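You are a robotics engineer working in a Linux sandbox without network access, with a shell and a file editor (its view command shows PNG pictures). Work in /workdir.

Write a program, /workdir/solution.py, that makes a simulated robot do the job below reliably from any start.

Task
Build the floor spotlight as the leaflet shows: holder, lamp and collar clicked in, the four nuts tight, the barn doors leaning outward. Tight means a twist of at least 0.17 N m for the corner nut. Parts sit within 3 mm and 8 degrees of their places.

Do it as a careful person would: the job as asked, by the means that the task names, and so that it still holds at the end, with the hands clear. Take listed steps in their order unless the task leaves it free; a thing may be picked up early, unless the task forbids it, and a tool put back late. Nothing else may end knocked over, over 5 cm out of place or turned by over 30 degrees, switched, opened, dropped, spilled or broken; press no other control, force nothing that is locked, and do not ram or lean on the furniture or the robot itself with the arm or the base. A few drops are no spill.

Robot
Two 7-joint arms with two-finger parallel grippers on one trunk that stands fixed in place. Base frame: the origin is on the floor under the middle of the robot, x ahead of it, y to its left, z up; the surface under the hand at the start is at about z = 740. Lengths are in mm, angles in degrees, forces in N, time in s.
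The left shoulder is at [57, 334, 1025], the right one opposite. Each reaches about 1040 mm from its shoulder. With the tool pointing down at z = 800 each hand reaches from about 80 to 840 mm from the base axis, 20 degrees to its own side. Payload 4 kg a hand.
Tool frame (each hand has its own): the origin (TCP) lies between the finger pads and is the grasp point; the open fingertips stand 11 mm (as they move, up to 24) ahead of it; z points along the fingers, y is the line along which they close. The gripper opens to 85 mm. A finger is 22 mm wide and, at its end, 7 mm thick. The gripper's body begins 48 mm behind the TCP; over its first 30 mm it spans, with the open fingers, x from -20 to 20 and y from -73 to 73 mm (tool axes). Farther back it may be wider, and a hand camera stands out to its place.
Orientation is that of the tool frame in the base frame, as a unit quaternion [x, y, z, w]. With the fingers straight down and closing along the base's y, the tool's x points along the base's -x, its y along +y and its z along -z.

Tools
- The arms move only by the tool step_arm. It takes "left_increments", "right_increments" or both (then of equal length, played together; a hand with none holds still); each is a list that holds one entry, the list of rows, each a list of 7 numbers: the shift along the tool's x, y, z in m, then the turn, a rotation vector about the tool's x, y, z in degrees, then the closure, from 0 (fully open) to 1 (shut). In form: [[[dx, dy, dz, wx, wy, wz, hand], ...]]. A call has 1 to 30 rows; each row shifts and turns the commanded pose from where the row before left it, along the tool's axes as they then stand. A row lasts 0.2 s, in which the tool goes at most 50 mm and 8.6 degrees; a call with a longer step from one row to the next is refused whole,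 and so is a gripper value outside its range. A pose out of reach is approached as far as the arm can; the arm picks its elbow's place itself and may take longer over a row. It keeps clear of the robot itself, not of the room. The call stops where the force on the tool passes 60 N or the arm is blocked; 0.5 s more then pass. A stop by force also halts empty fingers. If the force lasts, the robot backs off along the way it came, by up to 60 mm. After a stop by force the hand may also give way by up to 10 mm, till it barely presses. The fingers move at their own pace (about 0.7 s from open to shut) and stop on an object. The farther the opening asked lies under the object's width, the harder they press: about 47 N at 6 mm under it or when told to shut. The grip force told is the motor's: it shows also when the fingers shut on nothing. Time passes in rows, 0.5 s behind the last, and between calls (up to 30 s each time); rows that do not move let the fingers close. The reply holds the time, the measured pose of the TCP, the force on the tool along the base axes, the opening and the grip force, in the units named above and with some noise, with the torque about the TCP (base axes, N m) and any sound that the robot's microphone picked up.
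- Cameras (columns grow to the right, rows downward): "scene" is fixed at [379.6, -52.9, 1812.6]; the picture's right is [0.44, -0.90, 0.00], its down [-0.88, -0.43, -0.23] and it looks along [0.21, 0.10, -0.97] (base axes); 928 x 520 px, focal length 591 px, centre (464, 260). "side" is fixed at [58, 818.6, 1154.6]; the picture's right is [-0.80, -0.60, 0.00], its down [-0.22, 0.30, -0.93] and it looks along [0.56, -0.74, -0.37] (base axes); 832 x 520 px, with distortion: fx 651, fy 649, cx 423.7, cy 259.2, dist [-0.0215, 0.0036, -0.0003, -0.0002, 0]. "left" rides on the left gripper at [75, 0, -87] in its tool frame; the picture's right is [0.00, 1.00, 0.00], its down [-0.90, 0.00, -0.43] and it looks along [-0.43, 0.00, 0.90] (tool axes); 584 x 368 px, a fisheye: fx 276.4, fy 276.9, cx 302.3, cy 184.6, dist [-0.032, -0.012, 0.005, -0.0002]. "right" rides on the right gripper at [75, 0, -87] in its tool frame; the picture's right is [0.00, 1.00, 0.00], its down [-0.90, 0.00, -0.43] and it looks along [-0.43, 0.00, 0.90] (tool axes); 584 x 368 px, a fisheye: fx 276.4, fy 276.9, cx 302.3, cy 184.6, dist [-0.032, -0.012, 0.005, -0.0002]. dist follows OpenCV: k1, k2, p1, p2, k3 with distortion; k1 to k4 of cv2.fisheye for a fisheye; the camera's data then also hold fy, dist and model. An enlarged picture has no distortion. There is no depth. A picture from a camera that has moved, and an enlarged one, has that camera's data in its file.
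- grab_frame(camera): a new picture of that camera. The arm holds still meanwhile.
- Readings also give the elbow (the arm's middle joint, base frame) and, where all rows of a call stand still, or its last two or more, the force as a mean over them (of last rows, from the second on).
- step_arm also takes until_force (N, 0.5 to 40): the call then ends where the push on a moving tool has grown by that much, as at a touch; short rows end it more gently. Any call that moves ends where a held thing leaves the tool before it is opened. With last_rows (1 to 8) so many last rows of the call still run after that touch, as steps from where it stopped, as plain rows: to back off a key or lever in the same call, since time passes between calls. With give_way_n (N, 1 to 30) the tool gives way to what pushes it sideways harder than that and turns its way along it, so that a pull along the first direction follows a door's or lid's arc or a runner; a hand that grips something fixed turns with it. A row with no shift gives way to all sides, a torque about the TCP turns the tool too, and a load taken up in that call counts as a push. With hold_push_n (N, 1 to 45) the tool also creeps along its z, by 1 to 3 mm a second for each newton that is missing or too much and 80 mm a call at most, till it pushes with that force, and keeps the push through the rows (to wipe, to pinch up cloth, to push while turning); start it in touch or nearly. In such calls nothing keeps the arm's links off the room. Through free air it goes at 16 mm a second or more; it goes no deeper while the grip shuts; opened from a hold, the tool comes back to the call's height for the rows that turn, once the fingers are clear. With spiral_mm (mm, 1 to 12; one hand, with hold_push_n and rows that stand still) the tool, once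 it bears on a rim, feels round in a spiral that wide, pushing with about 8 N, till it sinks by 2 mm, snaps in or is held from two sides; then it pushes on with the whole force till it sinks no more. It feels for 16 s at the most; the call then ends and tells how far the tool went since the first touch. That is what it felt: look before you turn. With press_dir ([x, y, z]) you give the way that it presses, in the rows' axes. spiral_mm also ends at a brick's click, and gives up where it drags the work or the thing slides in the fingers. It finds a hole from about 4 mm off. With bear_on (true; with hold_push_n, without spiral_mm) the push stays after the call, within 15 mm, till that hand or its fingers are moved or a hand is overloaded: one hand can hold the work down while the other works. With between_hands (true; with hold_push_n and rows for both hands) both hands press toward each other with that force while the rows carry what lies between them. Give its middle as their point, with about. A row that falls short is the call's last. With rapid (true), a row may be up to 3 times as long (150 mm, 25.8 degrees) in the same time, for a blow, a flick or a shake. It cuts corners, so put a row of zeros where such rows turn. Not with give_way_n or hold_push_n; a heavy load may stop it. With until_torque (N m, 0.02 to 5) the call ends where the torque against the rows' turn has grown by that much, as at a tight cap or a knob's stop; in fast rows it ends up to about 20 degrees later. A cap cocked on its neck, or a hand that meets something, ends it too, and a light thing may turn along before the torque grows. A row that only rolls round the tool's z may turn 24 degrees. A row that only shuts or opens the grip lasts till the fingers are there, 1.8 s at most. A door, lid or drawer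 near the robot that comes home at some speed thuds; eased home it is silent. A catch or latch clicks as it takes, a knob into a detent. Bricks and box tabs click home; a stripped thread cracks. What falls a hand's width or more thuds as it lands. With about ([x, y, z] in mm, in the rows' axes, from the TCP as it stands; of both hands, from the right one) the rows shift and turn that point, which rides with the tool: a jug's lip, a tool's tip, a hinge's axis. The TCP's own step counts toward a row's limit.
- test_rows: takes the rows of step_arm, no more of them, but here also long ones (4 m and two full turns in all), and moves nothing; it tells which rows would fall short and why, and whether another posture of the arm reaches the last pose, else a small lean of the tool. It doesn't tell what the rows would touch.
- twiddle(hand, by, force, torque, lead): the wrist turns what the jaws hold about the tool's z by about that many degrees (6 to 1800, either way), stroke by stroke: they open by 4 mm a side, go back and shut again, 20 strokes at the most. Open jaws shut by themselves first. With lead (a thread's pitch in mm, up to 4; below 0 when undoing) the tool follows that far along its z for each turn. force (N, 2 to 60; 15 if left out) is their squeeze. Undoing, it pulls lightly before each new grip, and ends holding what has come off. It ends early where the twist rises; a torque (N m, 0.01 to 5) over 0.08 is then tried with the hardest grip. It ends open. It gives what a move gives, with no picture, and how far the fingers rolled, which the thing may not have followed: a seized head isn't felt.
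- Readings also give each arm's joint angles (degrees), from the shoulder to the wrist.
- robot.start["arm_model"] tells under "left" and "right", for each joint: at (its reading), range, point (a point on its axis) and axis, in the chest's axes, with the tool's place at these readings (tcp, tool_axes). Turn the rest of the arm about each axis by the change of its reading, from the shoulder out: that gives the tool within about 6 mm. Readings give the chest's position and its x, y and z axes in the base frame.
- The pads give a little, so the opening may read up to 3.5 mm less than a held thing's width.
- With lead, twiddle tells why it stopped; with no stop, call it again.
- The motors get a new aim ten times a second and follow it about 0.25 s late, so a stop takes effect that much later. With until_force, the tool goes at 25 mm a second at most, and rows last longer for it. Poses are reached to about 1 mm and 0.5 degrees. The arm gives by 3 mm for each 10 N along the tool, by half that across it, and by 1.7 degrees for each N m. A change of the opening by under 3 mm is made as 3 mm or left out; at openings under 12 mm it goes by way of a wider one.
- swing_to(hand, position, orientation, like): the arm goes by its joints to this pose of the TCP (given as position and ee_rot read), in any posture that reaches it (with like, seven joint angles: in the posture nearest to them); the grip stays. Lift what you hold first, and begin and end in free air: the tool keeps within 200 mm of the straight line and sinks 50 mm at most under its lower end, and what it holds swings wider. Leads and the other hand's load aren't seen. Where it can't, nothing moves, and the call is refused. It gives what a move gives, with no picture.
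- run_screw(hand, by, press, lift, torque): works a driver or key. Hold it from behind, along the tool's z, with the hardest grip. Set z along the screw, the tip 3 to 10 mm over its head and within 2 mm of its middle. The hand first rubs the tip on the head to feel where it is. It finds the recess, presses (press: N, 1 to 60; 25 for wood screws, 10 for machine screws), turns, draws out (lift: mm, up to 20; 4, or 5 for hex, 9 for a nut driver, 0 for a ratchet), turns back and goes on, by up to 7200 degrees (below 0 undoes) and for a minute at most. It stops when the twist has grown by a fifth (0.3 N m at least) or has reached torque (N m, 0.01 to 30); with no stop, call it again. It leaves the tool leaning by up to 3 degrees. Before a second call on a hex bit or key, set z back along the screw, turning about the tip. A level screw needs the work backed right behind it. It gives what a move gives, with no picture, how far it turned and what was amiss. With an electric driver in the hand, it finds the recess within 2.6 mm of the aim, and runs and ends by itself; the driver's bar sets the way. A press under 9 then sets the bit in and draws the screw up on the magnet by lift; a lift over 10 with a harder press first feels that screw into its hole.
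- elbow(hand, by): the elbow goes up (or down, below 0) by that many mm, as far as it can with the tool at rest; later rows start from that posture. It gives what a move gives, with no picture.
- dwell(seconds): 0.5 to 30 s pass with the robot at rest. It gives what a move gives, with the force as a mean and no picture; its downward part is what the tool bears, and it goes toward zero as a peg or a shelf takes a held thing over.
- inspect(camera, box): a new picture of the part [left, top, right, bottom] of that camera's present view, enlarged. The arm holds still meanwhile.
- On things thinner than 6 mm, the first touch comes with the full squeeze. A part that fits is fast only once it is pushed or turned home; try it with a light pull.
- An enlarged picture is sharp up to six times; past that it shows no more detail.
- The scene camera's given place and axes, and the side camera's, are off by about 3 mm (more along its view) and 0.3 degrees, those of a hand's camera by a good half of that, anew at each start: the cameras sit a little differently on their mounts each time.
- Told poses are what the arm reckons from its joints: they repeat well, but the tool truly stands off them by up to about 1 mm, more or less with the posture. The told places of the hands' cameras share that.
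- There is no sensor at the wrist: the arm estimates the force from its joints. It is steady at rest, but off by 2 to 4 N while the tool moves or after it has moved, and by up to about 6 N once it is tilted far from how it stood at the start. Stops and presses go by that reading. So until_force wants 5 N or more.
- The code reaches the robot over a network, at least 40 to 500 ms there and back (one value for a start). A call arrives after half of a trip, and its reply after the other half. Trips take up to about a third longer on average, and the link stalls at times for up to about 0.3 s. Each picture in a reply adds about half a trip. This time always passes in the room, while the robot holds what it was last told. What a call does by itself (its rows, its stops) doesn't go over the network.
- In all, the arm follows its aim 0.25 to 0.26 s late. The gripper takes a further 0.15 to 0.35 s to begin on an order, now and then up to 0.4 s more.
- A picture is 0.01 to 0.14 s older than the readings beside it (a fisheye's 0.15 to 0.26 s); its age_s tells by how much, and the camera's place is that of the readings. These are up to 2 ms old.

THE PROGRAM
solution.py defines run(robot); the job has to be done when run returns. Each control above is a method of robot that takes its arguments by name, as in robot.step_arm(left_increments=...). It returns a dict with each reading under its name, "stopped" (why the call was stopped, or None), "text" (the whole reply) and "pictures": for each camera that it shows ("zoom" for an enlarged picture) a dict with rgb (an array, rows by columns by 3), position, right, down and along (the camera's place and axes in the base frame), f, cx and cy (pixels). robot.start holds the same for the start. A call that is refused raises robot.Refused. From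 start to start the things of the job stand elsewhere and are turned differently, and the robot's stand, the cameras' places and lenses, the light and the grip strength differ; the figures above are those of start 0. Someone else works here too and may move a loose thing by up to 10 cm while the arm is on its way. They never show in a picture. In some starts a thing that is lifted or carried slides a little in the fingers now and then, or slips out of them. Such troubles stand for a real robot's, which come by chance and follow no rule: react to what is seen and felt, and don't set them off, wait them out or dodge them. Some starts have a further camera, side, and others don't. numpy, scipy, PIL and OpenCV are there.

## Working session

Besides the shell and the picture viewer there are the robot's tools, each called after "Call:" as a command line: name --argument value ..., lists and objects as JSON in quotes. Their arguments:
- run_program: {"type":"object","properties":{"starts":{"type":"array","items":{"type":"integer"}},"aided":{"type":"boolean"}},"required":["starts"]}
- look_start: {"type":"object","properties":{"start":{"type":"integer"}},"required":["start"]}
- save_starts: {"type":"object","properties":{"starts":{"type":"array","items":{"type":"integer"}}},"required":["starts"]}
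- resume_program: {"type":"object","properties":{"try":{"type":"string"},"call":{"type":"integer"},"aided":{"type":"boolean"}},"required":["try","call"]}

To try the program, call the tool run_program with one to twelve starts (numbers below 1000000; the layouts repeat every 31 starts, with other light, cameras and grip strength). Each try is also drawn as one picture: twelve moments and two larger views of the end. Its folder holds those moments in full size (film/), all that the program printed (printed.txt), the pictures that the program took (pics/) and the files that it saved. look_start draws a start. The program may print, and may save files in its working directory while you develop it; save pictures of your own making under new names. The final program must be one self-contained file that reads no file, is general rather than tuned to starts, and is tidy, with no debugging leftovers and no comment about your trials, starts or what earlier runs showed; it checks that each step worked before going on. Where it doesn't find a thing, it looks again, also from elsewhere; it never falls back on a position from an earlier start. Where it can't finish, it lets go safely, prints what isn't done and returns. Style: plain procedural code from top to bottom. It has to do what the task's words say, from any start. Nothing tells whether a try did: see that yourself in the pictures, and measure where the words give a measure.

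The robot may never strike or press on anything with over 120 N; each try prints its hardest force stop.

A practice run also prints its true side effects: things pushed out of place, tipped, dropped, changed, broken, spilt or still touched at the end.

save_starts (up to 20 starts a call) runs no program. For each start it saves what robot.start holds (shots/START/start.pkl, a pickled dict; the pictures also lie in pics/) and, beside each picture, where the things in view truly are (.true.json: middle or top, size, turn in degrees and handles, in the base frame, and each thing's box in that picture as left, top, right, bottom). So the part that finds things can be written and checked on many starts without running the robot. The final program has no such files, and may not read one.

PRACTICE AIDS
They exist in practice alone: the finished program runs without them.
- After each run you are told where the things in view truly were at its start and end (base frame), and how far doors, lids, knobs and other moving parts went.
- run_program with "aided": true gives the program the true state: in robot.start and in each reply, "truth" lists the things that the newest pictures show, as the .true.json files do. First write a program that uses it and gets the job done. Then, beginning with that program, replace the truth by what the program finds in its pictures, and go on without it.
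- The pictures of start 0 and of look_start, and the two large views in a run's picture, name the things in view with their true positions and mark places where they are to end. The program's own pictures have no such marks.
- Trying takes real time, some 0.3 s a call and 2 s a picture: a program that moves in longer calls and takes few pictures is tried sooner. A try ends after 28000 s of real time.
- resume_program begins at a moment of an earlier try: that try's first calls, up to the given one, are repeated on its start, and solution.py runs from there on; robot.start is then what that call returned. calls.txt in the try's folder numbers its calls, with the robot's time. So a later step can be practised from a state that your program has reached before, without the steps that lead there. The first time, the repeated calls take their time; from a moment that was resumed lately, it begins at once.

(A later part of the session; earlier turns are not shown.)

```bash
cd /workdir; cat dev/p1_arm.py dev/p5_plan.py
```

```text
import cv2
import numpy as np
from scipy import ndimage
from scipy.spatial import cKDTree
from scipy.spatial.transform import Rotation

TABLE = 740.0
HANDS = ("left", "right")
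SIDE = {"left": 1, "right": -1}
UPPER_ARM, FOREARM, WRIST_TO_TCP = 420.8, 314.4, 309.5
X, Y, Z = np.eye(3)
CROSS = {"Y": np.cross(np.eye(3), Y), "Z": np.cross(np.eye(3), Z)}

state = {}


# ---------------------------------------------------------------- frames (4 x 4, mm and degrees)

def shift(x=0.0, y=0.0, z=0.0):
    frame = np.eye(4)
    frame[:3, 3] = x, y, z
    return frame


def turn(vector):
    frame = np.eye(4)
    frame[:3, :3] = cv2.Rodrigues(np.radians(np.asarray(vector, float)))[0]
    return frame


def turn_x(angle):
    return turn(X * angle)


def turn_y(angle):
    return turn(Y * angle)


def turn_z(angle):
    return turn(Z * angle)


def inv(frame):
    return np.linalg.inv(frame)


def carry(frame, points):
    return np.asarray(points, float) @ frame[:3, :3].T + frame[:3, 3]


def norm(vector):
    return np.linalg.norm(vector, axis=-1)


def unit(vector):
    return vector / np.maximum(norm(vector), 1e-9)[..., None]


def turn_vector(frame):
    return Rotation.from_matrix(frame[:3, :3]).as_rotvec(degrees=True)


def angle_between(a, b):
    return float(np.degrees(np.arctan2(norm(np.cross(a, b)), np.dot(a, b))))


def turn_onto(a, b):
    """The shortest turn that takes direction a to direction b."""
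    return turn(unit(np.cross(a, b)) * angle_between(a, b))


def placed(frame, position):
    frame = frame.copy()
    frame[:3, 3] = position
    return frame


def heading(vector):
    return float(np.degrees(np.arctan2(vector[1], vector[0])))


def wrap(angle):
    return (angle + 180) % 360 - 180


DOWN = turn_y(180)


# ---------------------------------------------------------------- the arms

def call(control, **arguments):
    reply = getattr(state["robot"], control)(**arguments)
    state["readings"].update(reply)
    heard = " ".join(row for row in reply["text"].split("\n") if row.startswith("heard"))
    state["clicks"] += heard.count("snap") - heard.count("pop")
    return reply


def reading(hand, name):
    return np.array(state["readings"][hand + "_" + name], float)


def tool(hand):
    frame = shift(*reading(hand, "position"))
    frame[:3, :3] = Rotation.from_quat(reading(hand, "ee_rot")).as_matrix()
    return frame


def joints_for(hand, poses):
    """Swing and lift of the shoulder, bend of the elbow, and roll, pitch and spin of the wrist,
    with the elbow straight up. A wrist out of reach gives a bend of 0. The pitch is below 0 only where the roll would be too great."""
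    wrist = poses[..., :3, 3] - WRIST_TO_TCP * poses[..., :3, 2] - state["shoulder"][hand]
    length = norm(wrist)
    swing = np.arctan2(wrist[..., 1], wrist[..., 0])
    bend = np.arccos(np.clip((length ** 2 - UPPER_ARM ** 2 - FOREARM ** 2) / (2 * UPPER_ARM * FOREARM), -1, 1))
    lift = np.arccos(wrist[..., 2] / length) - np.arctan2(FOREARM * np.sin(bend), UPPER_ARM + FOREARM * np.cos(bend))
    local = np.swapaxes(links("ZY", swing, lift + bend), -1, -2) @ poses[..., :3, :3]
    roll = np.arctan2(local[..., 1, 2], local[..., 0, 2])
    roll = roll - np.pi * np.sign(roll) * (np.abs(roll) > np.radians(125))
    pitch = np.arctan2(local[..., 0, 2] * np.cos(roll) + local[..., 1, 2] * np.sin(roll), local[..., 2, 2])
    rest = np.swapaxes(links("ZY", roll, pitch), -1, -2) @ local
    return np.degrees(np.stack([swing, lift, bend, roll, pitch, np.arctan2(-rest[..., 1, 0], -rest[..., 0, 0])], -1))


def links(axes, *angles):
    """The rotation of a chain of joints about the named axes."""
    rotation = np.eye(3)
    for axis, angle in zip(axes, angles):
        cross, angle = CROSS[axis], np.asarray(angle)[..., None, None]
        rotation = rotation @ (np.eye(3) + np.sin(angle) * cross + (1 - np.cos(angle)) * (cross @ cross))
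    return rotation


def pose_for(hand, joints):
    swing, lift, bend, roll, pitch, spin = np.radians(joints)
    upper, fore, pose = links("ZY", swing, lift), links("ZY", swing, lift + bend), np.eye(4)
    pose[:3, :3] = fore @ links("ZYZ", roll, pitch, spin + np.pi)
    return placed(pose, state["shoulder"][hand] + UPPER_ARM * upper[:, 2] + FOREARM * fore[:, 2] + WRIST_TO_TCP * pose[:3, 2])


def strain(hand, poses):
    """How awkward the poses are for the arm: 0 when easy, infinite when out of reach."""
    swing, lift, bend, roll, pitch, spin = np.moveaxis(joints_for(hand, poses), -1, 0)
    margins = np.stack([(swing * SIDE[hand] + 70) / 20, (lift - 3) / 15, (bend - 12) / 20, (138 - bend) / 22, (150 - np.abs(roll)) / 60,
                        np.maximum(pitch / 25, 0.01), (113 - np.abs(pitch)) / 15, (166 - np.abs(spin)) / 75])
    return np.where((margins > 0).all(0), (np.clip(1 - margins, 0, None) ** 2).sum(0) + np.maximum(np.abs(spin) - 135, 0) / 10, np.inf)


def between(start, end, count):
    """Poses along the straight way from start to end, the start left out."""
    vector = turn_vector(inv(start) @ end)
    return [placed(start @ turn(vector * part), start[:3, 3] * (1 - part) + end[:3, 3] * part)
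            for part in np.arange(1, count + 1) / count]


def rows_between(start, end, stride=46.0):
    return max(norm(end[:3, 3] - start[:3, 3]) / stride, norm(turn_vector(inv(start) @ end)) / 8)


def straight(start, end, stride=46.0):
    return between(start, end, int(rows_between(start, end, stride)) + 1)


def rows_for(hand, path):
    steps = [inv(before) @ after for before, after in zip(path, path[1:])]
    return {hand + "_increments": [[np.r_[step[:3, 3] / 1000, turn_vector(step), state["closure"][hand]].tolist() for step in steps]]}


def can_follow(hand, poses):
    """Whether the arm gets through the poses from the posture that it has."""
    return "every row is in reach" in call("test_rows", **rows_for(hand, [state["aim"][hand], *poses[::-1 - len(poses) // 30][::-1]]))["text"]


def follow(hand, poses, **options):
    """Plays the poses as rows, and keeps the pose that the arm aims at in step with its readings. Returns the last reply."""
    for first in range(0, len(poses), 26):
        path = [state["aim"][hand], *straight(state["aim"][hand], poses[first]), *poses[first + 1:first + 26]]
        reply = call("step_arm", **rows_for(hand, path), **options)
        miss, ended = norm(path[-1][:3, 3] - tool(hand)[:3, 3]), reply["stopped"] or "hold_push_n" in options
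        state["aim"][hand] = tool(hand) if ended or miss > 1.8 else between(path[-1], tool(hand), 2)[0]
        if ended or miss > 15:
            break
    return reply


def line(hand, pose, stride=46.0, **options):
    return follow(hand, straight(state["aim"][hand], pose, stride), **options)


def set_grip(hand, width):
    state["closure"][hand] = float(np.clip(1 - width / 85, 0, 1))
    follow(hand, [state["aim"][hand]])
    return float(reading(hand, "grip_width"))


def swing(hand, pose):
    like = np.insert(joints_for(hand, pose), 2, 0) * [-SIDE[hand], 1, 1, 1, SIDE[hand], 1, SIDE[hand]]
    reply = call("swing_to", hand=hand, position=pose[:3, 3].tolist(), like=like.tolist(),
                 orientation=Rotation.from_matrix(pose[:3, :3]).as_quat().tolist())
    state["aim"][hand] = tool(hand) if reply["stopped"] else pose


def elbow_for(hand, pose):
    return state["shoulder"][hand] + UPPER_ARM * links("ZY", *np.radians(joints_for(hand, pose)[:2]))[:, 2]


def raise_elbow(hand):
    """Brings the elbow back up, where the plans take it to be."""
    if reading(hand, "elbow")[2] < elbow_for(hand, tool(hand))[2] - 12:
        call("elbow", hand=hand, by=200)
        state["aim"][hand] = tool(hand)


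def arc(hand, start, end):
    """Poses from start to end along which the joints turn evenly, the wrist unwinding from how it now stands."""
    first, last = joints_for(hand, start), joints_for(hand, end)
    actual = reading(hand, "joint angles")[4:] * (SIDE[hand], 1, SIDE[hand])
    first[3:] = actual + min((wrap(wrist - actual) for wrist in (first[3:], first[3:] * (1, -1, 1) + (180, 0, 180))), key=norm)
    fine = [pose_for(hand, joints) for joints in np.linspace(first, last, 25)]
    lengths = np.cumsum([0] + [rows_between(a, b) for a, b in zip(fine, fine[1:])])
    parts = np.interp(np.linspace(0, lengths[-1], int(lengths[-1]) + 2), lengths, np.linspace(0, 1, 25))
    return [pose_for(hand, first + (last - first) * part) for part in parts[1:-1]] + [end]


# ---------------------------------------------------------------- the hand and the room it needs

def tip_of(width):
    """How far the fingertips stand ahead of the TCP."""
    return float(np.interp(width, (0, 12, 25, 40, 60, 85), (24.1, 24.4, 24.1, 22.8, 19.3, 11.3)))


def opening_for(width):
    return float(np.clip(width + 8, 13, 85))


def hand_boxes(narrow, wide):
    """Low and high corners of boxes that hold the +y half of the hand at any opening from narrow to wide."""
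    tip, near, far = tip_of(narrow), narrow / 2, wide / 2
    return np.float32([((-11, near, tip - 37.5), (11, far + 7.5, tip)),
                       ((-8, near + 3, tip - 40), (8, far + 13.5, tip - 7)),
                       ((-15, near - 4, tip - 58), (15, far + 32, tip - 35)),
                       ((-22, -20, -105), (22, max(65, far + 33), tip - 49)),
                       ((-42, -20, -150), (42, 42, -76)),
                       ((30, -20, -120), (106, 20, -74)),
                       ((-61, -20, -110), (-37, 24, -64)),
                       ((-55, -20, -360), (55, 55, -128)),
                       ((0, -20, -205), (92, 42, -128))])


def hand_points(boxes, counts):
    """A lattice of points in each box of both halves of the hand."""
    points = np.vstack([np.stack(np.meshgrid(*np.linspace(low, high, counts).T), -1).reshape(-1, 3) for low, high in boxes])
    return np.vstack([points, points * (1, -1, 1)])


def room(pose, boxes, points):
    """The gap (mm, 25 at most) between the points and the hand at the pose, or on its way there along its z."""
    local = (points - np.float32(pose[:3, 3])) @ np.float32(pose[:3, :3])
    x, y, z = local[(local[:, 2] < 50) & (local[:, 2] > -380) & (np.abs(local[:, 1]) < 100)].T
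    low, high, y = boxes[:, 0, :, None], boxes[:, 1, :, None], np.abs(y)
    outside = np.maximum(np.maximum(low[:, 0] - x, x - high[:, 0]), np.maximum(low[:, 1] - y, y - high[:, 1]))
    return float(np.maximum(outside, z - high[:, 2]).min(initial=25))


def surface(kind):
    return np.vstack([SHAPES[kind]["points"], SHAPES[kind]["skin"]])


def all_points(without):
    return np.vstack([np.empty((0, 3))] + [carry(thing["pose"], surface(thing["kind"])) for thing in state["things"]
                                           if not any(thing is other for other in without)])


def obstacles(near, without=()):
    """Points on the known things: all of those near the point, and a share of those farther off."""
    points = all_points(without)
    distance, share = norm(points - near), np.arange(len(points))
    return np.float32(points[(distance < 60) | (distance < 130) & (share % 3 == 0) | (points[:, 2] > TABLE + 35) & (share % 9 == 0)])


def inland(places):
    """How far each of the places lies within the table's edges."""
    return np.array([cv2.pointPolygonTest(state["table"], (float(place[0]), float(place[1])), True) for place in places])


def arm_room(hand, pose, points):
    """The gap between the points and the forearm."""
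    elbow = elbow_for(hand, pose)
    forearm = pose[:3, 3] - WRIST_TO_TCP * pose[:3, 2] - elbow
    part = np.clip((points - elbow) @ forearm / (forearm @ forearm), 0, 1)
    return norm(points - elbow - part[:, None] * forearm).min(initial=200) - 65


# ---------------------------------------------------------------- ways to grip each part

def both_ends(low, high, dips):
    return [((0, 0, high), Y, -Z, dips), ((0, 0, low), Y, Z, dips)]


PANEL_PINCHES = [((x, 0, 79), Y, -Z, (12, 18)) for x in (-24, 0, 24)] \
    + [((side * 42.3, 0, 45), Y, -side * X, (18,)) for side in (-1, 1)] + [((0, 0, 39.5), Z, Y, (0.9,))]

# A pinch: a point, the line along which the fingers close, the way in, and how far past the point the pads may dip.
PINCHES = {
    "holder": both_ends(0, 24, (9, 14, 20)) + [((0, 0, 12), Y, X, (6, 11))],
    "reflector": both_ends(21.5, 30, (8, 12, 17)) + [((0, 0, 26), Y, X, (10,))],
    "ring": both_ends(3.8, 20, (9, 13, 18)) + [((0, 0, 12), Y, X, (10,))],
    "lens": both_ends(7, 19, (7, 10.5, 16)) + [((0, 0, 13), Y, X, (10,))],
    "nut": both_ends(4, 14, (7.4, 10, 13)) + [((0, 0, 9), Y, X, (6, 10))],
    "lamp": both_ends(0, 38, (12, 17)) + [((0, 0, z), Y, X, (3.5, 5.8)) for z in (-1, 30)]
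    + [((0, y, 21.5), Z, X, (4.5,)) for y in (-6, -3, 0, 3, 6)],
    "louvred panel": PANEL_PINCHES,
    "plain panel": PANEL_PINCHES,
    "mount": [((0, 0, 13.7), Y, -Z, (5.1,))],
    "collar": both_ends(8, 24.6, (9, 15)) + [((side * 36, 0, 24.6), Y, -Z, (10,)) for side in (-1, 1)] + [((0, 0, 14), Y, X, (10,))],
    "filter": [((0, -25.5, 24), across, -Z, (10, 15)) for across in (X, Y)]
    + [((0, 4, 2), X, way * Z, (1.3, 5)) for way in (-1, 1)],
    "leaf": [((0, 0.8, -11), X, way * BLADE_NORMAL, (1.8, 2.8, 4.2, 5.6, 9)) for way in (-1, 1)]
    + [((0, 0.8, -15.7), across, Z, (12,)) for across in (X, Y)]
    + [(BLADE * 44.6 + X * x, BLADE_NORMAL, -BLADE, (14, 22)) for x in (-20, 0, 20)]
    + [(BLADE * 29 + X * side * 31, BLADE_NORMAL, -side * X, (14, 22)) for side in (-1, 1)],
}


def grip_at(kind, tip):
    """The grip that results with the middle of the fingertips at that frame of the part, or None."""
    points = carry(inv(tip), surface(kind))
    inside = np.minimum(11 - np.abs(points[:, 0]), np.minimum(-points[:, 2], points[:, 2] + 37.5))
    points, inside = points[inside > 0], inside[inside > 0]
    if not len(points):
        return None
    low, high = points[:, 1].min(), points[:, 1].max()
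    centres, spreads = [], []
    for face in (low, high):
        weights = np.clip(inside / 2.5, 0, 1) * (np.abs(points[:, 1] - face) < 0.45)
        centres.append(np.average(points, 0, weights))
        spreads.append(np.sqrt((weights @ norm(points - centres[-1]) ** 2 / weights.sum() + 0.5) * weights.max()))
        if weights.max() < 0.36:
            return None
    width, skew = high - low, norm((centres[0] - centres[1])[::2])
    frame = tip @ shift(0, (low + high) / 2, -tip_of(width))
    widest, slant = (36, 0.3) if kind == "leaf" else (82.5, 0.17)
    if not 2 < width < widest or skew > 2 + slant * width or room(frame, hand_boxes(width + 1.2, opening_for(width)), surface(kind)) < 0.4:
        return None
    lever = norm(carry(tip, np.mean(centres, 0)) - SHAPES[kind]["skin"].mean(0))
    return {"frame": frame, "width": width, "cost": (2 + lever / 10) / min(spreads) + 8 * skew / (width + 5) + (0.4 if width > 78 else 0)}


def pinch_tips(kind):
    """Groups of like frames for the fingertips: at the part's pinches, and close above the table that a flat part lies on."""
    for point, across, inward, dips in PINCHES[kind]:
< truncated lines 352-365 >
...ld."""
    if kind not in state["grips"]:
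        groups = [[grip for grip in (grip_at(kind, tip) for tip in tips) if grip] for tips in pinch_tips(kind)]
        grips = [min(group, key=lambda grip: round(grip["cost"], 1)) for group in groups if group]
        state["grips"][kind] = grips + [{**grip, "frame": grip["frame"] @ turn_z(180)} for grip in grips]
    return state["grips"][kind]


def vary_grips(kind):
    """Adds grips that lie a little off the known ones, for a part in a tight place."""
    grips = grips_of(kind)
    chance = np.random.default_rng(len(grips))
    tips = [grip["frame"] @ shift(*chance.normal((0, 0, tip_of(grip["width"])), (4, 0, 2))) @ turn(chance.normal(0, (4, 8, 6)))
            for grip in chance.choice(grips, 1500)]
    grips += [{**grip, "cost": grip["cost"] + 2} for grip in (grip_at(kind, tip) for tip in tips) if grip]


def likes(kind):
    """The turns that leave a part looking the same."""
    return np.array([turn_z(yaw) for yaw in range(0, 360, 15)] if KINDS[kind]["round"] else symmetries(kind))


def boxes_for(grip):
    return hand_boxes(grip["width"], opening_for(grip["width"]))


def over_table(tools, grip):
    """How far the hand stays above the table at each of the poses."""
    boxes, up = boxes_for(grip), tools[..., 2, None, :3] * (1, 0, 1) - np.abs(tools[..., 2, None, :3]) * Y
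    return np.minimum(boxes[:, 0] * up, boxes[:, 1] * up).sum(-1).min(-1) + tools[..., 2, 3] - TABLE


def efforts(hand, tools, grip, rise):
    """What it costs the arm to grip at each of the poses and to lift by rise; infinite where it cannot."""
    leans, costs = np.degrees(np.arccos(np.clip(-tools[..., 2, 2], -1, 1))), np.full(tools.shape[:-2], np.inf)
    reach = norm(tools[..., :3, 3] - WRIST_TO_TCP * tools[..., :3, 2] - state["shoulder"][hand])
    fits = (leans < 95) & (reach < UPPER_ARM + FOREARM) & (over_table(tools, grip) > -0.3)
    if fits.any():
        poses = np.array([tools[fits], tools[fits] @ shift(z=-30), shift(z=rise) @ tools[fits]])
        costs[fits] = strain(hand, poses).max(0) + (leans[fits] / 50) ** 2
    return costs


def failures(frame):
    """How often a grip like this one has been in vain in the present step."""
    return sum(rows_between(frame, other @ like, 4) < 2 for other in state["failed"] for like in (np.eye(4), turn_z(180)))


def ways_to_hold(kind, poses, grips, without, rise, hands=HANDS):
    """For each hand and grip that can hold the part at one of the poses and lift it by rise, the best way, cheapest first."""
    poses, ways = np.array(poses), []
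    points = obstacles(carry(poses[0], middle_of(SHAPES[kind])), without)
    tall = points[points[:, 2] > TABLE + 60]
    for index, grip in enumerate(grips):
        tools, gaps = poses @ grip["frame"], {}
        for hand in hands:
            costs, best = efforts(hand, tools, grip, rise) + 2 * failures(grip["frame"]), {"cost": np.inf}
            for at in np.argsort(costs):
                if costs[at] >= best["cost"] - 0.2:
                    break
                if at not in gaps:
                    gaps[at] = 25
                    for height in np.linspace(0, rise, 2 + int(rise // 25)) if tools[at, 2, 2] > -0.9995 else (0,):
                        if gaps[at] > 0.8:
                            gaps[at] = min(gaps[at], room(shift(z=height) @ tools[at], boxes_for(grip), points))
                if gaps[at] > 0.8 and costs[at] + 3 / gaps[at] < best["cost"] and arm_room(hand, tools[at], tall) > 0:
                    best = {"cost": costs[at] + 3 / gaps[at], "hand": hand, "grip": grip, "index": index, "pose": poses[at], "gap": gaps[at]}
            ways += [best] if best["cost"] < np.inf else []
    return sorted(ways, key=price)


def price(way):
    return way["cost"] + way["grip"]["cost"]


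# ---------------------------------------------------------------- getting a part from one grip into another

def other_than(hand):
    return HANDS[hand == "left"]


def hands_apart(first, second):
    """The gap between two hands with these grips on one part."""
    boxes = boxes_for(first), boxes_for(second)
    points = np.float32(np.vstack([hand_points(boxes[0][:3], 5), hand_points(boxes[0][3:], 4)]))
    relative = inv(first["frame"]) @ second["frame"]
    return min(room(relative, boxes[1][:2], points), room(relative, boxes[1][2:], points) - 8)


MEETING_TURNS = np.array([placed(turn(vector), (0, 0, 0)) for vector in Rotation.random(1500, 1).as_rotvec(degrees=True)])


def meeting_spots():
    """Places in the air between the arms, well within the table's edges and away from the chassis, each with a cost."""
    spots, kept = np.array([(x, y) for x in range(420, 700, 20) for y in range(-300, 301, 20)], float), []
    costs = norm(spots - (470, 0)) / 150 + np.maximum(130 - inland(spots), 0) / 25 \
        + np.maximum(240 - norm(spots - state["chassis"]["pose"][:2, 3]), 0) / 60
    for at in np.argsort(costs):
        if len(kept) < 3 and (norm(spots[kept] - spots[at]) > 90).all():
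            kept.append(at)
    return [(np.append(spots[at], height), costs[at] - costs.min() + extra) for at in kept for height, extra in ((900, 0), (990, 0.5))]


def meeting(kind, spots, giver, given, taken):
    """The cost and the pose of a part in the air at which both hands can have it in their grips."""
    taker, best = other_than(giver), (np.inf, None)
    for spot, extra, points in spots:
        if extra >= best[0]:
            continue
        poses = shift(*spot) @ MEETING_TURNS @ shift(*-middle_of(SHAPES[kind]))
        tools = {giver: poses @ given["frame"], taker: poses @ taken["frame"]}
        costs = extra + sum(np.maximum(strain(hand, tools[hand]), strain(hand, tools[hand] @ shift(z=-80)))
                            + np.where(tools[hand][:, 2, 2] < 0.1, 0.5 * (1 + SIDE[hand] * tools[hand][:, 1, 2]), np.inf) for hand in HANDS)
        costs[tools["right"][:, 1, 2] - tools["left"][:, 1, 2] < 0.8] = np.inf
        for at in np.argsort(costs)[:6]:
            if costs[at] < best[0] and all(room(pose, hand_boxes(0, 85), points) > 20 and arm_room(hand, pose, points) > 20
                                           for hand in HANDS for pose in (tools[hand][at], tools[hand][at] @ shift(z=-80))):
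                best = costs[at], poses[at]
    return best


def varied(ways, most):
    """The cheapest ways that differ from each other."""
    kept = []
    for way in ways:
        if len(kept) < most and all(way["hand"] != other["hand"] or rows_between(way["grip"]["frame"], other["grip"]["frame"], 4) > 2.4 for other in kept):
            kept.append(way)
    return kept


def handover(thing, firsts, seconds):
    """The cheapest passing of a part from one of the first ways to hold it to one of the second."""
    kind = thing["kind"]
    pairs = [(price(first) + price(second), first, second, like)
             for first in firsts for second in seconds if first["hand"] != second["hand"] for like in likes(kind)[::2 if KINDS[kind]["round"] else 1]]
    best, tries, spots = {"cost": np.inf}, 0, [(spot, extra, obstacles(spot, [thing])) for spot, extra in meeting_spots()]
    for cost, first, second, like in sorted(pairs, key=lambda pair: pair[0]):
        taken = {**second["grip"], "frame": like @ second["grip"]["frame"]}
        if cost + 1 >= best["cost"] or tries > 60:
            break
        if angle_between(first["grip"]["frame"][:3, 2], taken["frame"][:3, 2]) > 55 and (gap := hands_apart(first["grip"], taken)) > 3:
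            tries += 1
            strained, pose = meeting(kind, spots, first["hand"], first["grip"], taken)
            if cost + strained + 6 / gap < best["cost"]:
                best = {"cost": cost + strained + 6 / gap, "first": first, "taken": taken, "meeting": pose}
    return best


# A place to set a part down on is planned this far above the table; the rest of the way is felt.
SHY = 3.0


def free_spots(kind, without):
    """Places on the table with room for the part and a hand, the roomiest first."""
    spots = [(x, y) for x in range(300, 800, 20) for y in range(-400, 700, 20)]
    spaces = np.minimum(cKDTree(all_points(without)[::4, :2]).query(spots)[0], inland(spots)) - radius_of(SHAPES[kind])
    return [(spots[at], spaces[at]) for at in np.argsort(-spaces) if spaces[at] > 12]


def relay(thing, firsts, seconds):
    """The cheapest way to set the part down where one of the second ways to hold it can take it up again."""
    kind, options, best = thing["kind"], [], {"cost": np.inf}
    lies = np.array([[resting(kind, turn_z(yaw) @ lie) @ like for like in likes(kind)]
                     for lie in KINDS[kind]["lies"] for yaw in np.arange(0, KINDS[kind]["yaws"] or 1, 30)])
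    spots = free_spots(kind, [thing])[:240:3]
    if not spots or not seconds or "panel" in kind:
        return best
    poses = np.array([shift(*spot) @ lies for spot, _ in spots])
    after = np.min([efforts(way["hand"], poses @ way["grip"]["frame"], way["grip"], 40) + price(way) for way in seconds], 0)
    after = after.min(2, keepdims=True) + np.array([15 / min(space, 70) for _, space in spots])[:, None, None]
    poses = shift(z=SHY) @ poses
    for first in firsts[:6]:
        costs = efforts(first["hand"], poses @ first["grip"]["frame"], first["grip"], 40) + after
        options += [(costs[at].min() + price(first), first, poses[at][costs[at] < costs[at].min() + 0.7])
                    for at in np.argsort(costs.min((1, 2)))[:8] if costs[at].min() < np.inf]
    for cost, first, places in sorted(options, key=lambda option: option[0]):
        if cost + 0.5 >= best["cost"]:
            break
        for way in ways_to_hold(kind, places, [first["grip"]], [thing], 40, [first["hand"]]):
            gap = next((again["gap"] for second in seconds for again in
                        ways_to_hold(kind, shift(z=-SHY) @ way["pose"] @ likes(kind), [second["grip"]], [thing], 40, [second["hand"]])), 0)
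            if gap and cost + 3 / way["gap"] + 3 / gap < best["cost"]:
                best = {"cost": cost + 3 / way["gap"] + 3 / gap, "first": first, "down": way}
    return best


def route(thing, firsts, lasts):
    """How to get the part from one of the first ways to hold it into one of the last: straight, by way of the table,
    from hand to hand, or by two such changes."""
    kind, ends = thing["kind"], {(way["hand"], way["index"]): way for way in lasts}
    routes = [{"cost": price(way) + price(ends[key]), "first": way, "last": ends[key]}
              for way in firsts if (key := (way["hand"], way["index"])) in ends] + [{"cost": np.inf}]
    firsts, seconds = varied(firsts, 24), varied(lasts, 24)
    for extra, planner in ((3, relay), (5, handover), (8, relay), (10, handover)):
        if firsts and lasts and min(option["cost"] for option in routes) > extra + 3:
            seconds = go_betweens(thing, seconds) if extra == 8 else seconds
            option = planner(thing, firsts, seconds)
            routes.append({**option, "cost": option["cost"] + extra + 2 * thing.get(planner.__name__, 0)})
    return min(routes, key=lambda option: option["cost"])


def go_betweens(thing, lasts):
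    """Ways to hold the part from which the other hand can take it in one of the last ways."""
    ways = [{"hand": hand, "grip": grip, "cost": 0} for grip in sorted(grips_of(thing["kind"]), key=lambda grip: grip["cost"])
            for hand in {other_than(way["hand"]) for way in lasts}]
    onward = [(way, handover(thing, [way], lasts[:6])["cost"]) for way in varied(ways, 60)]
    return sorted([{**way, "cost": cost - way["grip"]["cost"]} for way, cost in onward if cost < np.inf], key=price)


# ---------------------------------------------------------------- pushing a part to where it can be gripped

def shoves(thing):
    """Shifts along the table that take the thing to where it lies freer and in easier reach, with their costs, cheapest first."""
    body, others = carry(thing["pose"], SHAPES[thing["kind"]]["points"][::4]) + 3 * Z, cKDTree(all_points([thing]))
    lengths, options = np.arange(4, 220, 4), []
    for yaw in range(0, 360, 10):
        shifts = lengths[:, None] * turn_z(yaw)[:3, 0]
        gaps, places = np.minimum(others.query(body + shifts[:, None], distance_upper_bound=40)[0].min(1), 40), centre_of(thing) + shifts
        awkward = np.min([np.abs(norm((places - state["shoulder"][hand])[:, :2]) - 520) for hand in HANDS], 0)
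        costs = np.cumsum(gaps < 2.5) + (40 - gaps) / 8 + np.maximum(awkward - 130, 0) / 30 + np.maximum(80 - inland(places), 0) / 5 + lengths / 80
        options.append((costs[6:].min(), shifts[6 + costs[6:].argmin()]))
    return sorted(options, key=lambda option: option[0])


def stances_behind(body, shove):
    """Openings, costs and poses with which the fingertips stand behind a steep edge of the body, which is to go along the shove."""
    course = shift(*body.mean(0)[:2], min(TABLE, body[:, 2].min())) @ turn_z(heading(shove))
    ahead, aside, up = carry(inv(course), body).T
    leaning = np.array([shift(z=TABLE - course[2, 3] + 11 * abs(np.sin(np.radians(lean)))) @ turn_z(spin) @ DOWN @ turn_y(lean)
                        for spin in (0, 180) for lean in (0, 20, -20, 35, -35, 48)])
    for width in (24, 12, 0):
        for height in range(0, 36, 2):
            foot = ahead[(np.abs(aside) < width / 2 + 10) & (up > height - 2)].min(initial=np.inf)
            edge = ahead[(np.abs(aside) < width / 2 + 10) & (up > height + (3 if height else 1.5))].min(initial=np.inf)
            if edge < foot + 5 and np.ptp(aside) > width + 10:
                yield width, height / 8 + (24 - width) / 12, course @ shift(foot - 19, 0, height) @ leaning @ shift(z=-tip_of(width))


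def push_for(thing):
    """The cheapest way to make one of the shifts with the sides of the fingertips."""
    body, best = np.float32(carry(thing["pose"], surface(thing["kind"]))), {"cost": np.inf}
    for cost, shove in shoves(thing):
        stroke = np.array([shift(*offset) for offset in np.linspace(0, shove + 8 * unit(shove), 3 + int(norm(shove) / 15))])
        points = np.vstack([obstacles(centre_of(thing) + shove * part, [thing]) for part in (0, 0.6)])
        for width, extra, starts in stances_behind(body, shove):
            boxes = hand_boxes(width, width)
            for hand in HANDS:
                costs = cost + extra + efforts(hand, stroke[[0, -1], None] @ starts, {"width": width}, 40).max(0)
                for at in np.argsort(costs):
                    grip = {"frame": inv(thing["pose"]) @ starts[at], "width": width}
                    if costs[at] < best["cost"] and (total := costs[at] + 2 * failures(grip["frame"])) < best["cost"] \
                            and room(starts[at], boxes, body) > 1.5 \
                            and all(room(pose, boxes, points) > 1.5 and arm_room(hand, pose, points) > 0 for pose in stroke @ starts[at]):
                        best = {"cost": total, "first": {"hand": hand, "pose": thing["pose"], "grip": grip}, "push": stroke[-1]}
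    return best
```

```bash
cd /workdir; sed -n 125,148p dev/p5_plan.py; cat dev/p6_see.py dev/p7_move.py
```

```text
def pinch_tips(kind):
    """Groups of like frames for the fingertips: at the part's pinches, and close above the table that a flat part lies on."""
    for point, across, inward, dips in PINCHES[kind]:
        pinch = shift(*point)
        pinch[:3, :3] = np.c_[np.cross(across, inward), across, inward]
        for lean in (0, 8, -8, 17, -17, 30, -30, 45, -45, 60, -60):
            for dip in dips:
                yield [pinch @ shift(aside, 0, dip - 11 * abs(np.sin(np.radians(lean)))) @ turn_y(lean) for aside in (0, 3, -3, 6, -6)]
    for lie in KINDS[kind]["lies"] if kind in ("leaf", "lamp") else ():
        for yaw in range(0, 180, 10):
            for lean in (0, 20, -20, 35, -35, 48, -48, 58, -58):
                floor = inv(resting(kind, lie)) @ turn_z(yaw) @ shift(z=TABLE + 0.5 + 11 * abs(np.sin(np.radians(lean))))
                yield [floor @ shift(aside) @ DOWN @ turn_y(lean) for aside in range(-54, 55, 2)]


def grips_of(kind):
    """All the grips on a part: the tool's frame in the part's frame, the width, and a cost for a weak hold."""
    if kind not in state["grips"]:
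        groups = [[grip for grip in (grip_at(kind, tip) for tip in tips) if grip] for tips in pinch_tips(kind)]
        grips = [min(group, key=lambda grip: round(grip["cost"], 1)) for group in groups if group]
        state["grips"][kind] = grips + [{**grip, "frame": grip["frame"] @ turn_z(180)} for grip in grips]
    return state["grips"][kind]


# ---------------------------------------------------------------- looking from nearby

def look(hand, point, half):
    """An enlarged picture, from the hand's camera, of what lies within half (mm) of the point."""
    lens = state["lenses"][hand]
    ray = carry(inv(tool(hand) @ lens["mount"]), point)
    reach = min(lens["f"] * half / norm(ray), 150)
    middle = np.array([lens["cx"], lens["cy"]]) + lens["f"] * np.radians(angle_between(ray, Z)) * unit(ray[:2])
    middle = np.clip(middle, reach + 1, np.subtract(lens["rgb"].shape[1::-1], reach + 1))
    call("dwell", seconds=0.5)
    reply = call("inspect", camera=hand, box=np.r_[middle - reach, middle + reach].tolist())
    return as_picture(reply["pictures"]["zoom"], state["correction"][hand])


def in_view(hand, point):
    return angle_between(carry(inv(tool(hand) @ state["lenses"][hand]["mount"]), point), Z) < 25


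def pads_at(width):
    tip = tip_of(width)
    side = [(11, tip - 37.5), (11, tip - 4.65), (9.65, tip - 1.35), (6.35, tip)]
    outline = side + [(-x, z) for x, z in side[::-1]]
    pad = prism(outline, width / 2, width / 2 + 1.55) + prism(outline, width / 2 + 1.55, width / 2 + 6.62)
    return shape_of(round_about(moved(turn_x(90), pad), 2), 1)


def calibrate(hand):
    """Learns from the finger pads how the hand's camera sits on its mount. Returns how well they showed."""
    scores = []
    for width, play in ((85, 3), (45, 0.5)):
        width = set_grip(hand, width)
        picture = look(hand, tool(hand)[:3, 3], 25 + 0.4 * width)
        pads, score = max((fit(pads_at(width), tool(hand) @ shift(x, y), [picture], (play, play, play, 0.1, 0.1, 0.1),
                               widths=(play / 2, 0.7, 0.4, 0.25), prior=tool(hand))
                           for x, y in ((0, 0), (play, 0), (-play, 0), (0, play), (0, -play))), key=lambda item: item[1])
        state["correction"][hand] = state["correction"][hand] @ inv(picture["pose"]) @ tool(hand) @ inv(pads) @ picture["pose"]
        scores.append(score)
    return min(scores)


def hand_solid(hand):
    width = float(reading(hand, "grip_width"))
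    faces = [face for corners in hand_boxes(width, width)[:4] for face in box(*corners.T.ravel())]
    return shape_of(round_about(faces, 2), 50), tool(hand)


def blockers_of(thing):
    """What may hide the thing: the hands and the things about it."""
    hands = [hand_solid(hand) for hand in HANDS if norm(tool(hand)[:3, 3] - centre_of(thing)) < 300]
    return hands + solids(centre_of(thing), radius_of(SHAPES[thing["kind"]]) + 40, [thing])


def likely_poses(shape, pose, picture, blockers, axes, reach, swivel):
    """The poses that best suit the picture's edges, the shape being shifted along the first two axes and turned about the third."""
    chosen = visible_edges(shape, pose, picture, blockers, 260)
    if len(chosen) < 10:
        return []
    pivot, step = carry(pose, middle_of(shape)), max(1.2, reach / 14)
    scale = min(1.0, 2 * norm(pivot - picture["pose"][:3, 3]) / picture["f"] / step)
    image = cv2.resize(picture["image"], None, fx=scale, fy=scale, interpolation=cv2.INTER_AREA)
    stack = stacked(edge_layers(image), image[:0, :, 0], 3).reshape(8, *image.shape[:2])
    steps = np.arange(-int(reach / step), int(reach / step) + 1) * step
    shifts, found = np.array([(a, b) for a in steps for b in steps]) @ axes[:, :2].T, []
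    for angle in np.linspace(-swivel, swivel, 2 * int(np.radians(swivel) * radius_of(shape) / step + 0.7) + 1) if swivel else (0,):
        turned = nudged(pose, pivot, np.r_[0, 0, 0, axes[:, 2] * angle])
        points = carry(turned, shape["points"][chosen])
        along = project(picture, points + shape["tangents"][chosen] @ turned[:3, :3].T) - project(picture, points)
        layers = np.round(np.arctan2(along[:, 0], -along[:, 1]) * 8 / np.pi).astype(int) % 8
        pixels = np.clip((project(picture, points + shifts[:, None]) + 0.5) * scale, 0, np.subtract(image.shape[1::-1], 1)).astype(int)
        scores = stack[layers, pixels[..., 1], pixels[..., 0]].mean(1)
        found += [(scores[index], shift(*shifts[index]) @ turned) for index in np.argsort(-scores)[:12]]
    kept = []
    for _, candidate in sorted(found, key=lambda item: -item[0]):
        if len(kept) < 3 and all(rows_between(candidate, other, 2.5 * step) > 1 for other in kept):
            kept.append(candidate)
    return kept


def facing(thing, eye):
    """How squarely the eye sees the face of a flat part: 0 from its edge, 1 from the front. 1 for other parts."""
    return abs(unit(centre_of(thing) - eye) @ thing["pose"][:3, :3] @ FLAT[thing["kind"]]) if thing["kind"] in FLAT else 1.0


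def locate(thing, pictures, reach, play, axes=np.eye(3), swivel=6):
    """The pose at which the pictures show a thing that is thought to be within reach (mm), and the share of its edges found.
    A flat part seen from its edge is not shifted in its plane."""
    shape, blockers, pose = SHAPES[thing["kind"]], blockers_of(thing), thing["pose"]
    picture = max(pictures, key=lambda picture: facing(thing, picture["pose"][:3, 3]))
    if facing(thing, picture["pose"][:3, 3]) < 0.22:
        normal = FLAT[thing["kind"]]
        fits = [fit(shape, pose @ shift(*normal * off), pictures, (0.02, 0.02, 2, 0.5, 0.5, 0.02), blockers,
                    axes=pose[:3, :3] @ np.c_[X, np.cross(normal, X), normal]) for off in np.arange(-4.5, 5, 1.5) if abs(off) <= reach]
    else:
        swivel = 0 if KINDS[thing["kind"]]["round"] and abs(pose[:3, 2] @ axes[:, 2]) > 0.95 else swivel
        starts = [pose] + (likely_poses(shape, pose, picture, blockers, axes, reach, swivel) if reach else [])
        widths = (1.8,) * (len(pictures) > 1) + (max(1, reach / 14), 0.6, 0.3)
        fits = [fit(shape, start, pictures, play, blockers, widths, axes, pose if reach < 10 else None) for start in starts]
    return max(fits, key=lambda item: item[1] - 0.04 * norm(item[0][:3, 3] - pose[:3, 3]) / max(reach, 1))


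def move(thing, pose):
    """Sets a thing to the pose. What is built on the chassis goes along with it."""
    change = pose @ inv(thing["pose"])
    for other in state["things"]:
        if other is thing or "seat" in other and thing is state["chassis"]:
            other["pose"] = change @ other["pose"]


def lettering(picture, pose):
    """Above 0 if the picture shows letters on the front of a chassis at that pose, below 0 if it shows none."""
    rows = carry(pose, [[(x, -y, 8.2) for x in range(-24, 25)] for y in (59.5, 61, 62.5)])
    pixels, seen = project(picture, rows), np.ones(rows.shape[:2], bool)
    for shape, other in solids(pose[:3, 3], 100):
        seen &= ~hidden(carry(inv(other), picture["pose"][:3, 3]), carry(inv(other), rows.reshape(-1, 3)), shape).reshape(seen.shape)
    seen &= (np.abs(pixels / picture["image"].shape[1::-1] - 0.5) < 0.5).all(2)
    steps = np.abs(np.diff(np.log(sample(picture["image"], pixels).mean(2) + 10)))[seen[:, 1:] & seen[:, :-1]]
    return np.median(steps) - 0.03 if len(steps) > 60 else 0.0


def scene_tiles():
    size = np.array(state["lenses"]["scene"]["rgb"].shape[1::-1])
    boxes = [np.r_[corner, corner + 0.34 * size] for corner in size * [(x, y) for y in (0, 0.33, 0.66) for x in (0, 0.33, 0.66)]]
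    return [as_picture(call("inspect", camera="scene", box=np.minimum(part, np.r_[size, size]).tolist())["pictures"]["zoom"])
            for part in boxes]


# ---------------------------------------------------------------- moving through free air

class Trouble(Exception):
    """An action did not go as planned."""


def held_by(hand):
    return state["hold"] if state["hold"] and state["hold"]["hand"] == hand else None


def arm_points(hand):
    """Points on a hand and its forearm."""
    forearm = np.linspace(carry(tool(hand), -WRIST_TO_TCP * Z), reading(hand, "elbow"), 8)
    return np.vstack([carry(tool(hand), hand_points(hand_boxes(0, 85), 4)), *(forearm + 55 * way for way in (X, Y, Z, -X, -Y, -Z))])


def raised(hand, pose, height):
    """The pose lifted to the height, and drawn toward the shoulder as far as the reach demands."""
    inward = unit((state["shoulder"][hand] - pose[:3, 3]) * (1, 1, 0))
    poses = np.array([shift(*(inward * pull + Z * max(0, height - pose[2, 3]))) @ pose for pull in range(0, 200, 15)])
    reached = np.isfinite(strain(hand, poses))
    return poses[reached.argmax()] if reached.any() else None


def aloft(hand, pose):
    """The pose lifted well above all that stands on the table, or as high as the arm can."""
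    return next((high for height in (1100, 1050, 1000) if (high := raised(hand, pose, height)) is not None), pose)


def hazard(hand, path, points):
    """By how much the hand and its load lack room along the path. They may have less near its ends."""
    width, hold = float(reading(hand, "grip_width")), held_by(hand)
    boxes = hand_boxes(width, width)
    if hold:
        load = carry(inv(hold["grip"]["frame"]), SHAPES[hold["thing"]["kind"]]["points"])
        load = np.vstack([load, load * (1, -1, 1)])
        boxes = np.vstack([boxes, np.float32([(load.min(0), load.max(0))])])
    corners, tall = hand_points(boxes, 2), points[points[:, 2] > TABLE + 60]
    gaps = np.array([min(room(pose, boxes, points), carry(pose, corners)[:, 2].min() - TABLE - 25, arm_room(hand, pose, tall)) for pose in path])
    gone = np.cumsum([0] + [46 * rows_between(a, b) for a, b in zip(path, path[1:])])
    wanted = np.minimum(20, np.minimum(gaps[0] - 1 + gone / 5, gaps[-1] - 1 + (gone[-1] - gone) / 5))
    return float((np.clip(wanted - gaps, 0, None) ** 2).sum())


def ways_between(hand, start, goal):
    """Ever higher ways from the start to the goal."""
    if rows_between(start, goal) < 4:
        yield straight(start, goal, 25)
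    for height in range(int(min(start[2, 3], goal[2, 3])), 1150, 30):
        for back in (0, 80):
            first, last = (raised(hand, pose @ shift(z=-back), height) for pose in (start, goal))
            if first is not None and last is not None:
                yield straight(start, first, 30) + [first] + arc(hand, first, last) + [last] + straight(last, goal, 30)
    yield arc(hand, start, goal)


def way_to(hand, goal):
    """The lowest way to the goal that is clear of the things and of the other arm."""
    start, without = state["aim"][hand], [state["hold"]["thing"]] if held_by(hand) else []
    points = np.float32(np.vstack([obstacles(start[:3, 3], without), obstacles(goal[:3, 3], without), arm_points(other_than(hand))]))
    least, best = np.inf, None
    for path in ways_between(hand, start, goal):
        lack = hazard(hand, [start] + path, points)
        if lack < least - 4:
            least, best = lack, path
        if least < 4:
            break
    return best


def go_along(hand, path):
    """Follows the path, if the arm can do so from the posture that it has. Tells whether it can."""
    if not can_follow(hand, path):
        return False
    if follow(hand, path)["stopped"]:
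        raise Trouble("the arm was stopped on its way")
    return True


def travel(hand, goal):
    """Takes the hand to the goal. Where the arm needs another posture for that, it takes it high above the table."""
    if held_by(hand):
        state["hold"]["came from"] = tool(hand)[:3, 3]
    if not go_along(hand, way_to(hand, goal)):
        first, last = (aloft(hand, pose) for pose in (state["aim"][hand], goal))
        go_along(hand, way_to(hand, first)) or line(hand, first, 30)
        swing(hand, last)
        go_along(hand, way_to(hand, goal))
    if rows_between(tool(hand), goal, 15) > 1:
        raise Trouble("the arm does not get there")
    raise_elbow(hand)
    if rows_between(tool(hand), goal, 2) > 1:
        line(hand, goal)
    carry_along()


def carry_along():
    if state["hold"]:
        state["hold"]["thing"]["pose"] = tool(state["hold"]["hand"]) @ inv(state["hold"]["grip"]["frame"])


def park(hand):
    """Takes the arm out of the scene camera's view and out of the other arm's way, its elbow up and its wrist bent down."""
    pose = shift(197, 706 * SIDE[hand], 960) @ turn_z(180 + 70 * SIDE[hand]) @ DOWN
    if rows_between(tool(hand), pose) > 1:
        travel(hand, pose)
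        if reading(hand, "joint angles")[5] < 0:
            swing(hand, pose)
        call("elbow", hand=hand, by=200)
        state["aim"][hand] = tool(hand)


def viewpoint(hand, pose, back=100):
    """A pose from which the hand sees what it is to grip at the given one."""
    for distance in range(back, 20, -15):
        view = raised(hand, pose @ shift(z=-distance), TABLE + 95)
        if view is not None:
            return view
    return pose @ shift(z=-30)


def vantage(point, distance):
    """The hand that best sees the point from above, and two poses, side by side, from which to look."""
    points, options = obstacles(point), []
    for hand in HANDS:
        outward = shift(*point) @ turn_z(heading(point - state["shoulder"][hand]))
        for lean in range(-10, 61, 10):
            for spin in (180, 135, 225):
                poses = np.array([outward @ turn_y(-lean) @ turn_x(roll) @ turn_z(spin) @ DOWN @ shift(z=-distance) for roll in (-14, 14)])
                crowded = any(room(pose, hand_boxes(0, 85), points) < 20 or arm_room(hand, pose, points) < 10 for pose in poses)
                options.append((strain(hand, poses).max() + abs(lean - 10) / 20 + abs(spin - 180) / 200 + 99 * crowded, hand, poses))
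    return min(options, key=lambda option: option[0])[1:]


def witness_poses(hand, thing, drop):
    """Two poses from which the free hand sees the part in the other hand from different sides, leaving that room to go down by drop."""
    centre, blockers, arm = centre_of(thing), blockers_of(thing), arm_points(other_than(hand))
    points = np.float32(np.vstack([obstacles(centre, [thing]), arm, arm - Z * drop / 2, arm - Z * drop]))
    marks = carry(thing["pose"], SHAPES[thing["kind"]]["skin"][:24])
    poses = np.array([shift(*centre) @ turn_z(yaw) @ turn_y(-lean) @ turn_z(spin) @ DOWN @ shift(z=-distance) for yaw in range(0, 360, 15)
                      for lean in (50, 65, 80) for spin in (180, 135, 225) for distance in (170, 240)])
    views = []
    for pose, cost in zip(poses, strain(hand, poses)):
        if cost < 1 and room(pose, hand_boxes(0, 85) * np.float32((1.15, 1.15, 1)), points) > 24 and arm_room(hand, pose, points) > 40:
            eye = (pose @ state["lenses"][hand]["mount"])[:3, 3]
            unseen = np.any([hidden(carry(inv(other), eye), carry(inv(other), marks), shape) for shape, other in blockers], 0).mean()
            cost += 4 * unseen + 8 * max(0, 0.45 - facing(thing, eye)) + norm(eye - centre) / 250 + SIDE[hand] * pose[1, 2] / 2
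            views.append((cost, unit(eye - centre), pose))
    if not views:
        return []
    costs, rays, poses = map(np.array, zip(*views))
    joints = joints_for(hand, poses)
    pairs = costs[:, None] + costs + 1 / (norm(np.cross(rays[:, None], rays)) + 0.02) + norm(joints[:, None] - joints) / 120
    return [poses[index] for index in sorted(np.unravel_index(pairs.argmin(), pairs.shape), key=lambda index: -costs[index])]


def press(hand, poses, force, **options):
    """Plays the poses while the hand presses straight down with that force."""
    return follow(hand, poses, hold_push_n=float(force), press_dir=(-tool(hand)[2, :3]).tolist(), **options)


def relieve(hand):
    """Raises the hand till it no longer presses down."""
    for _ in range(4):
        if reading(hand, "ft_force")[2] > 4:
            line(hand, shift(z=0.6 * reading(hand, "ft_force")[2]) @ state["aim"][hand])
```

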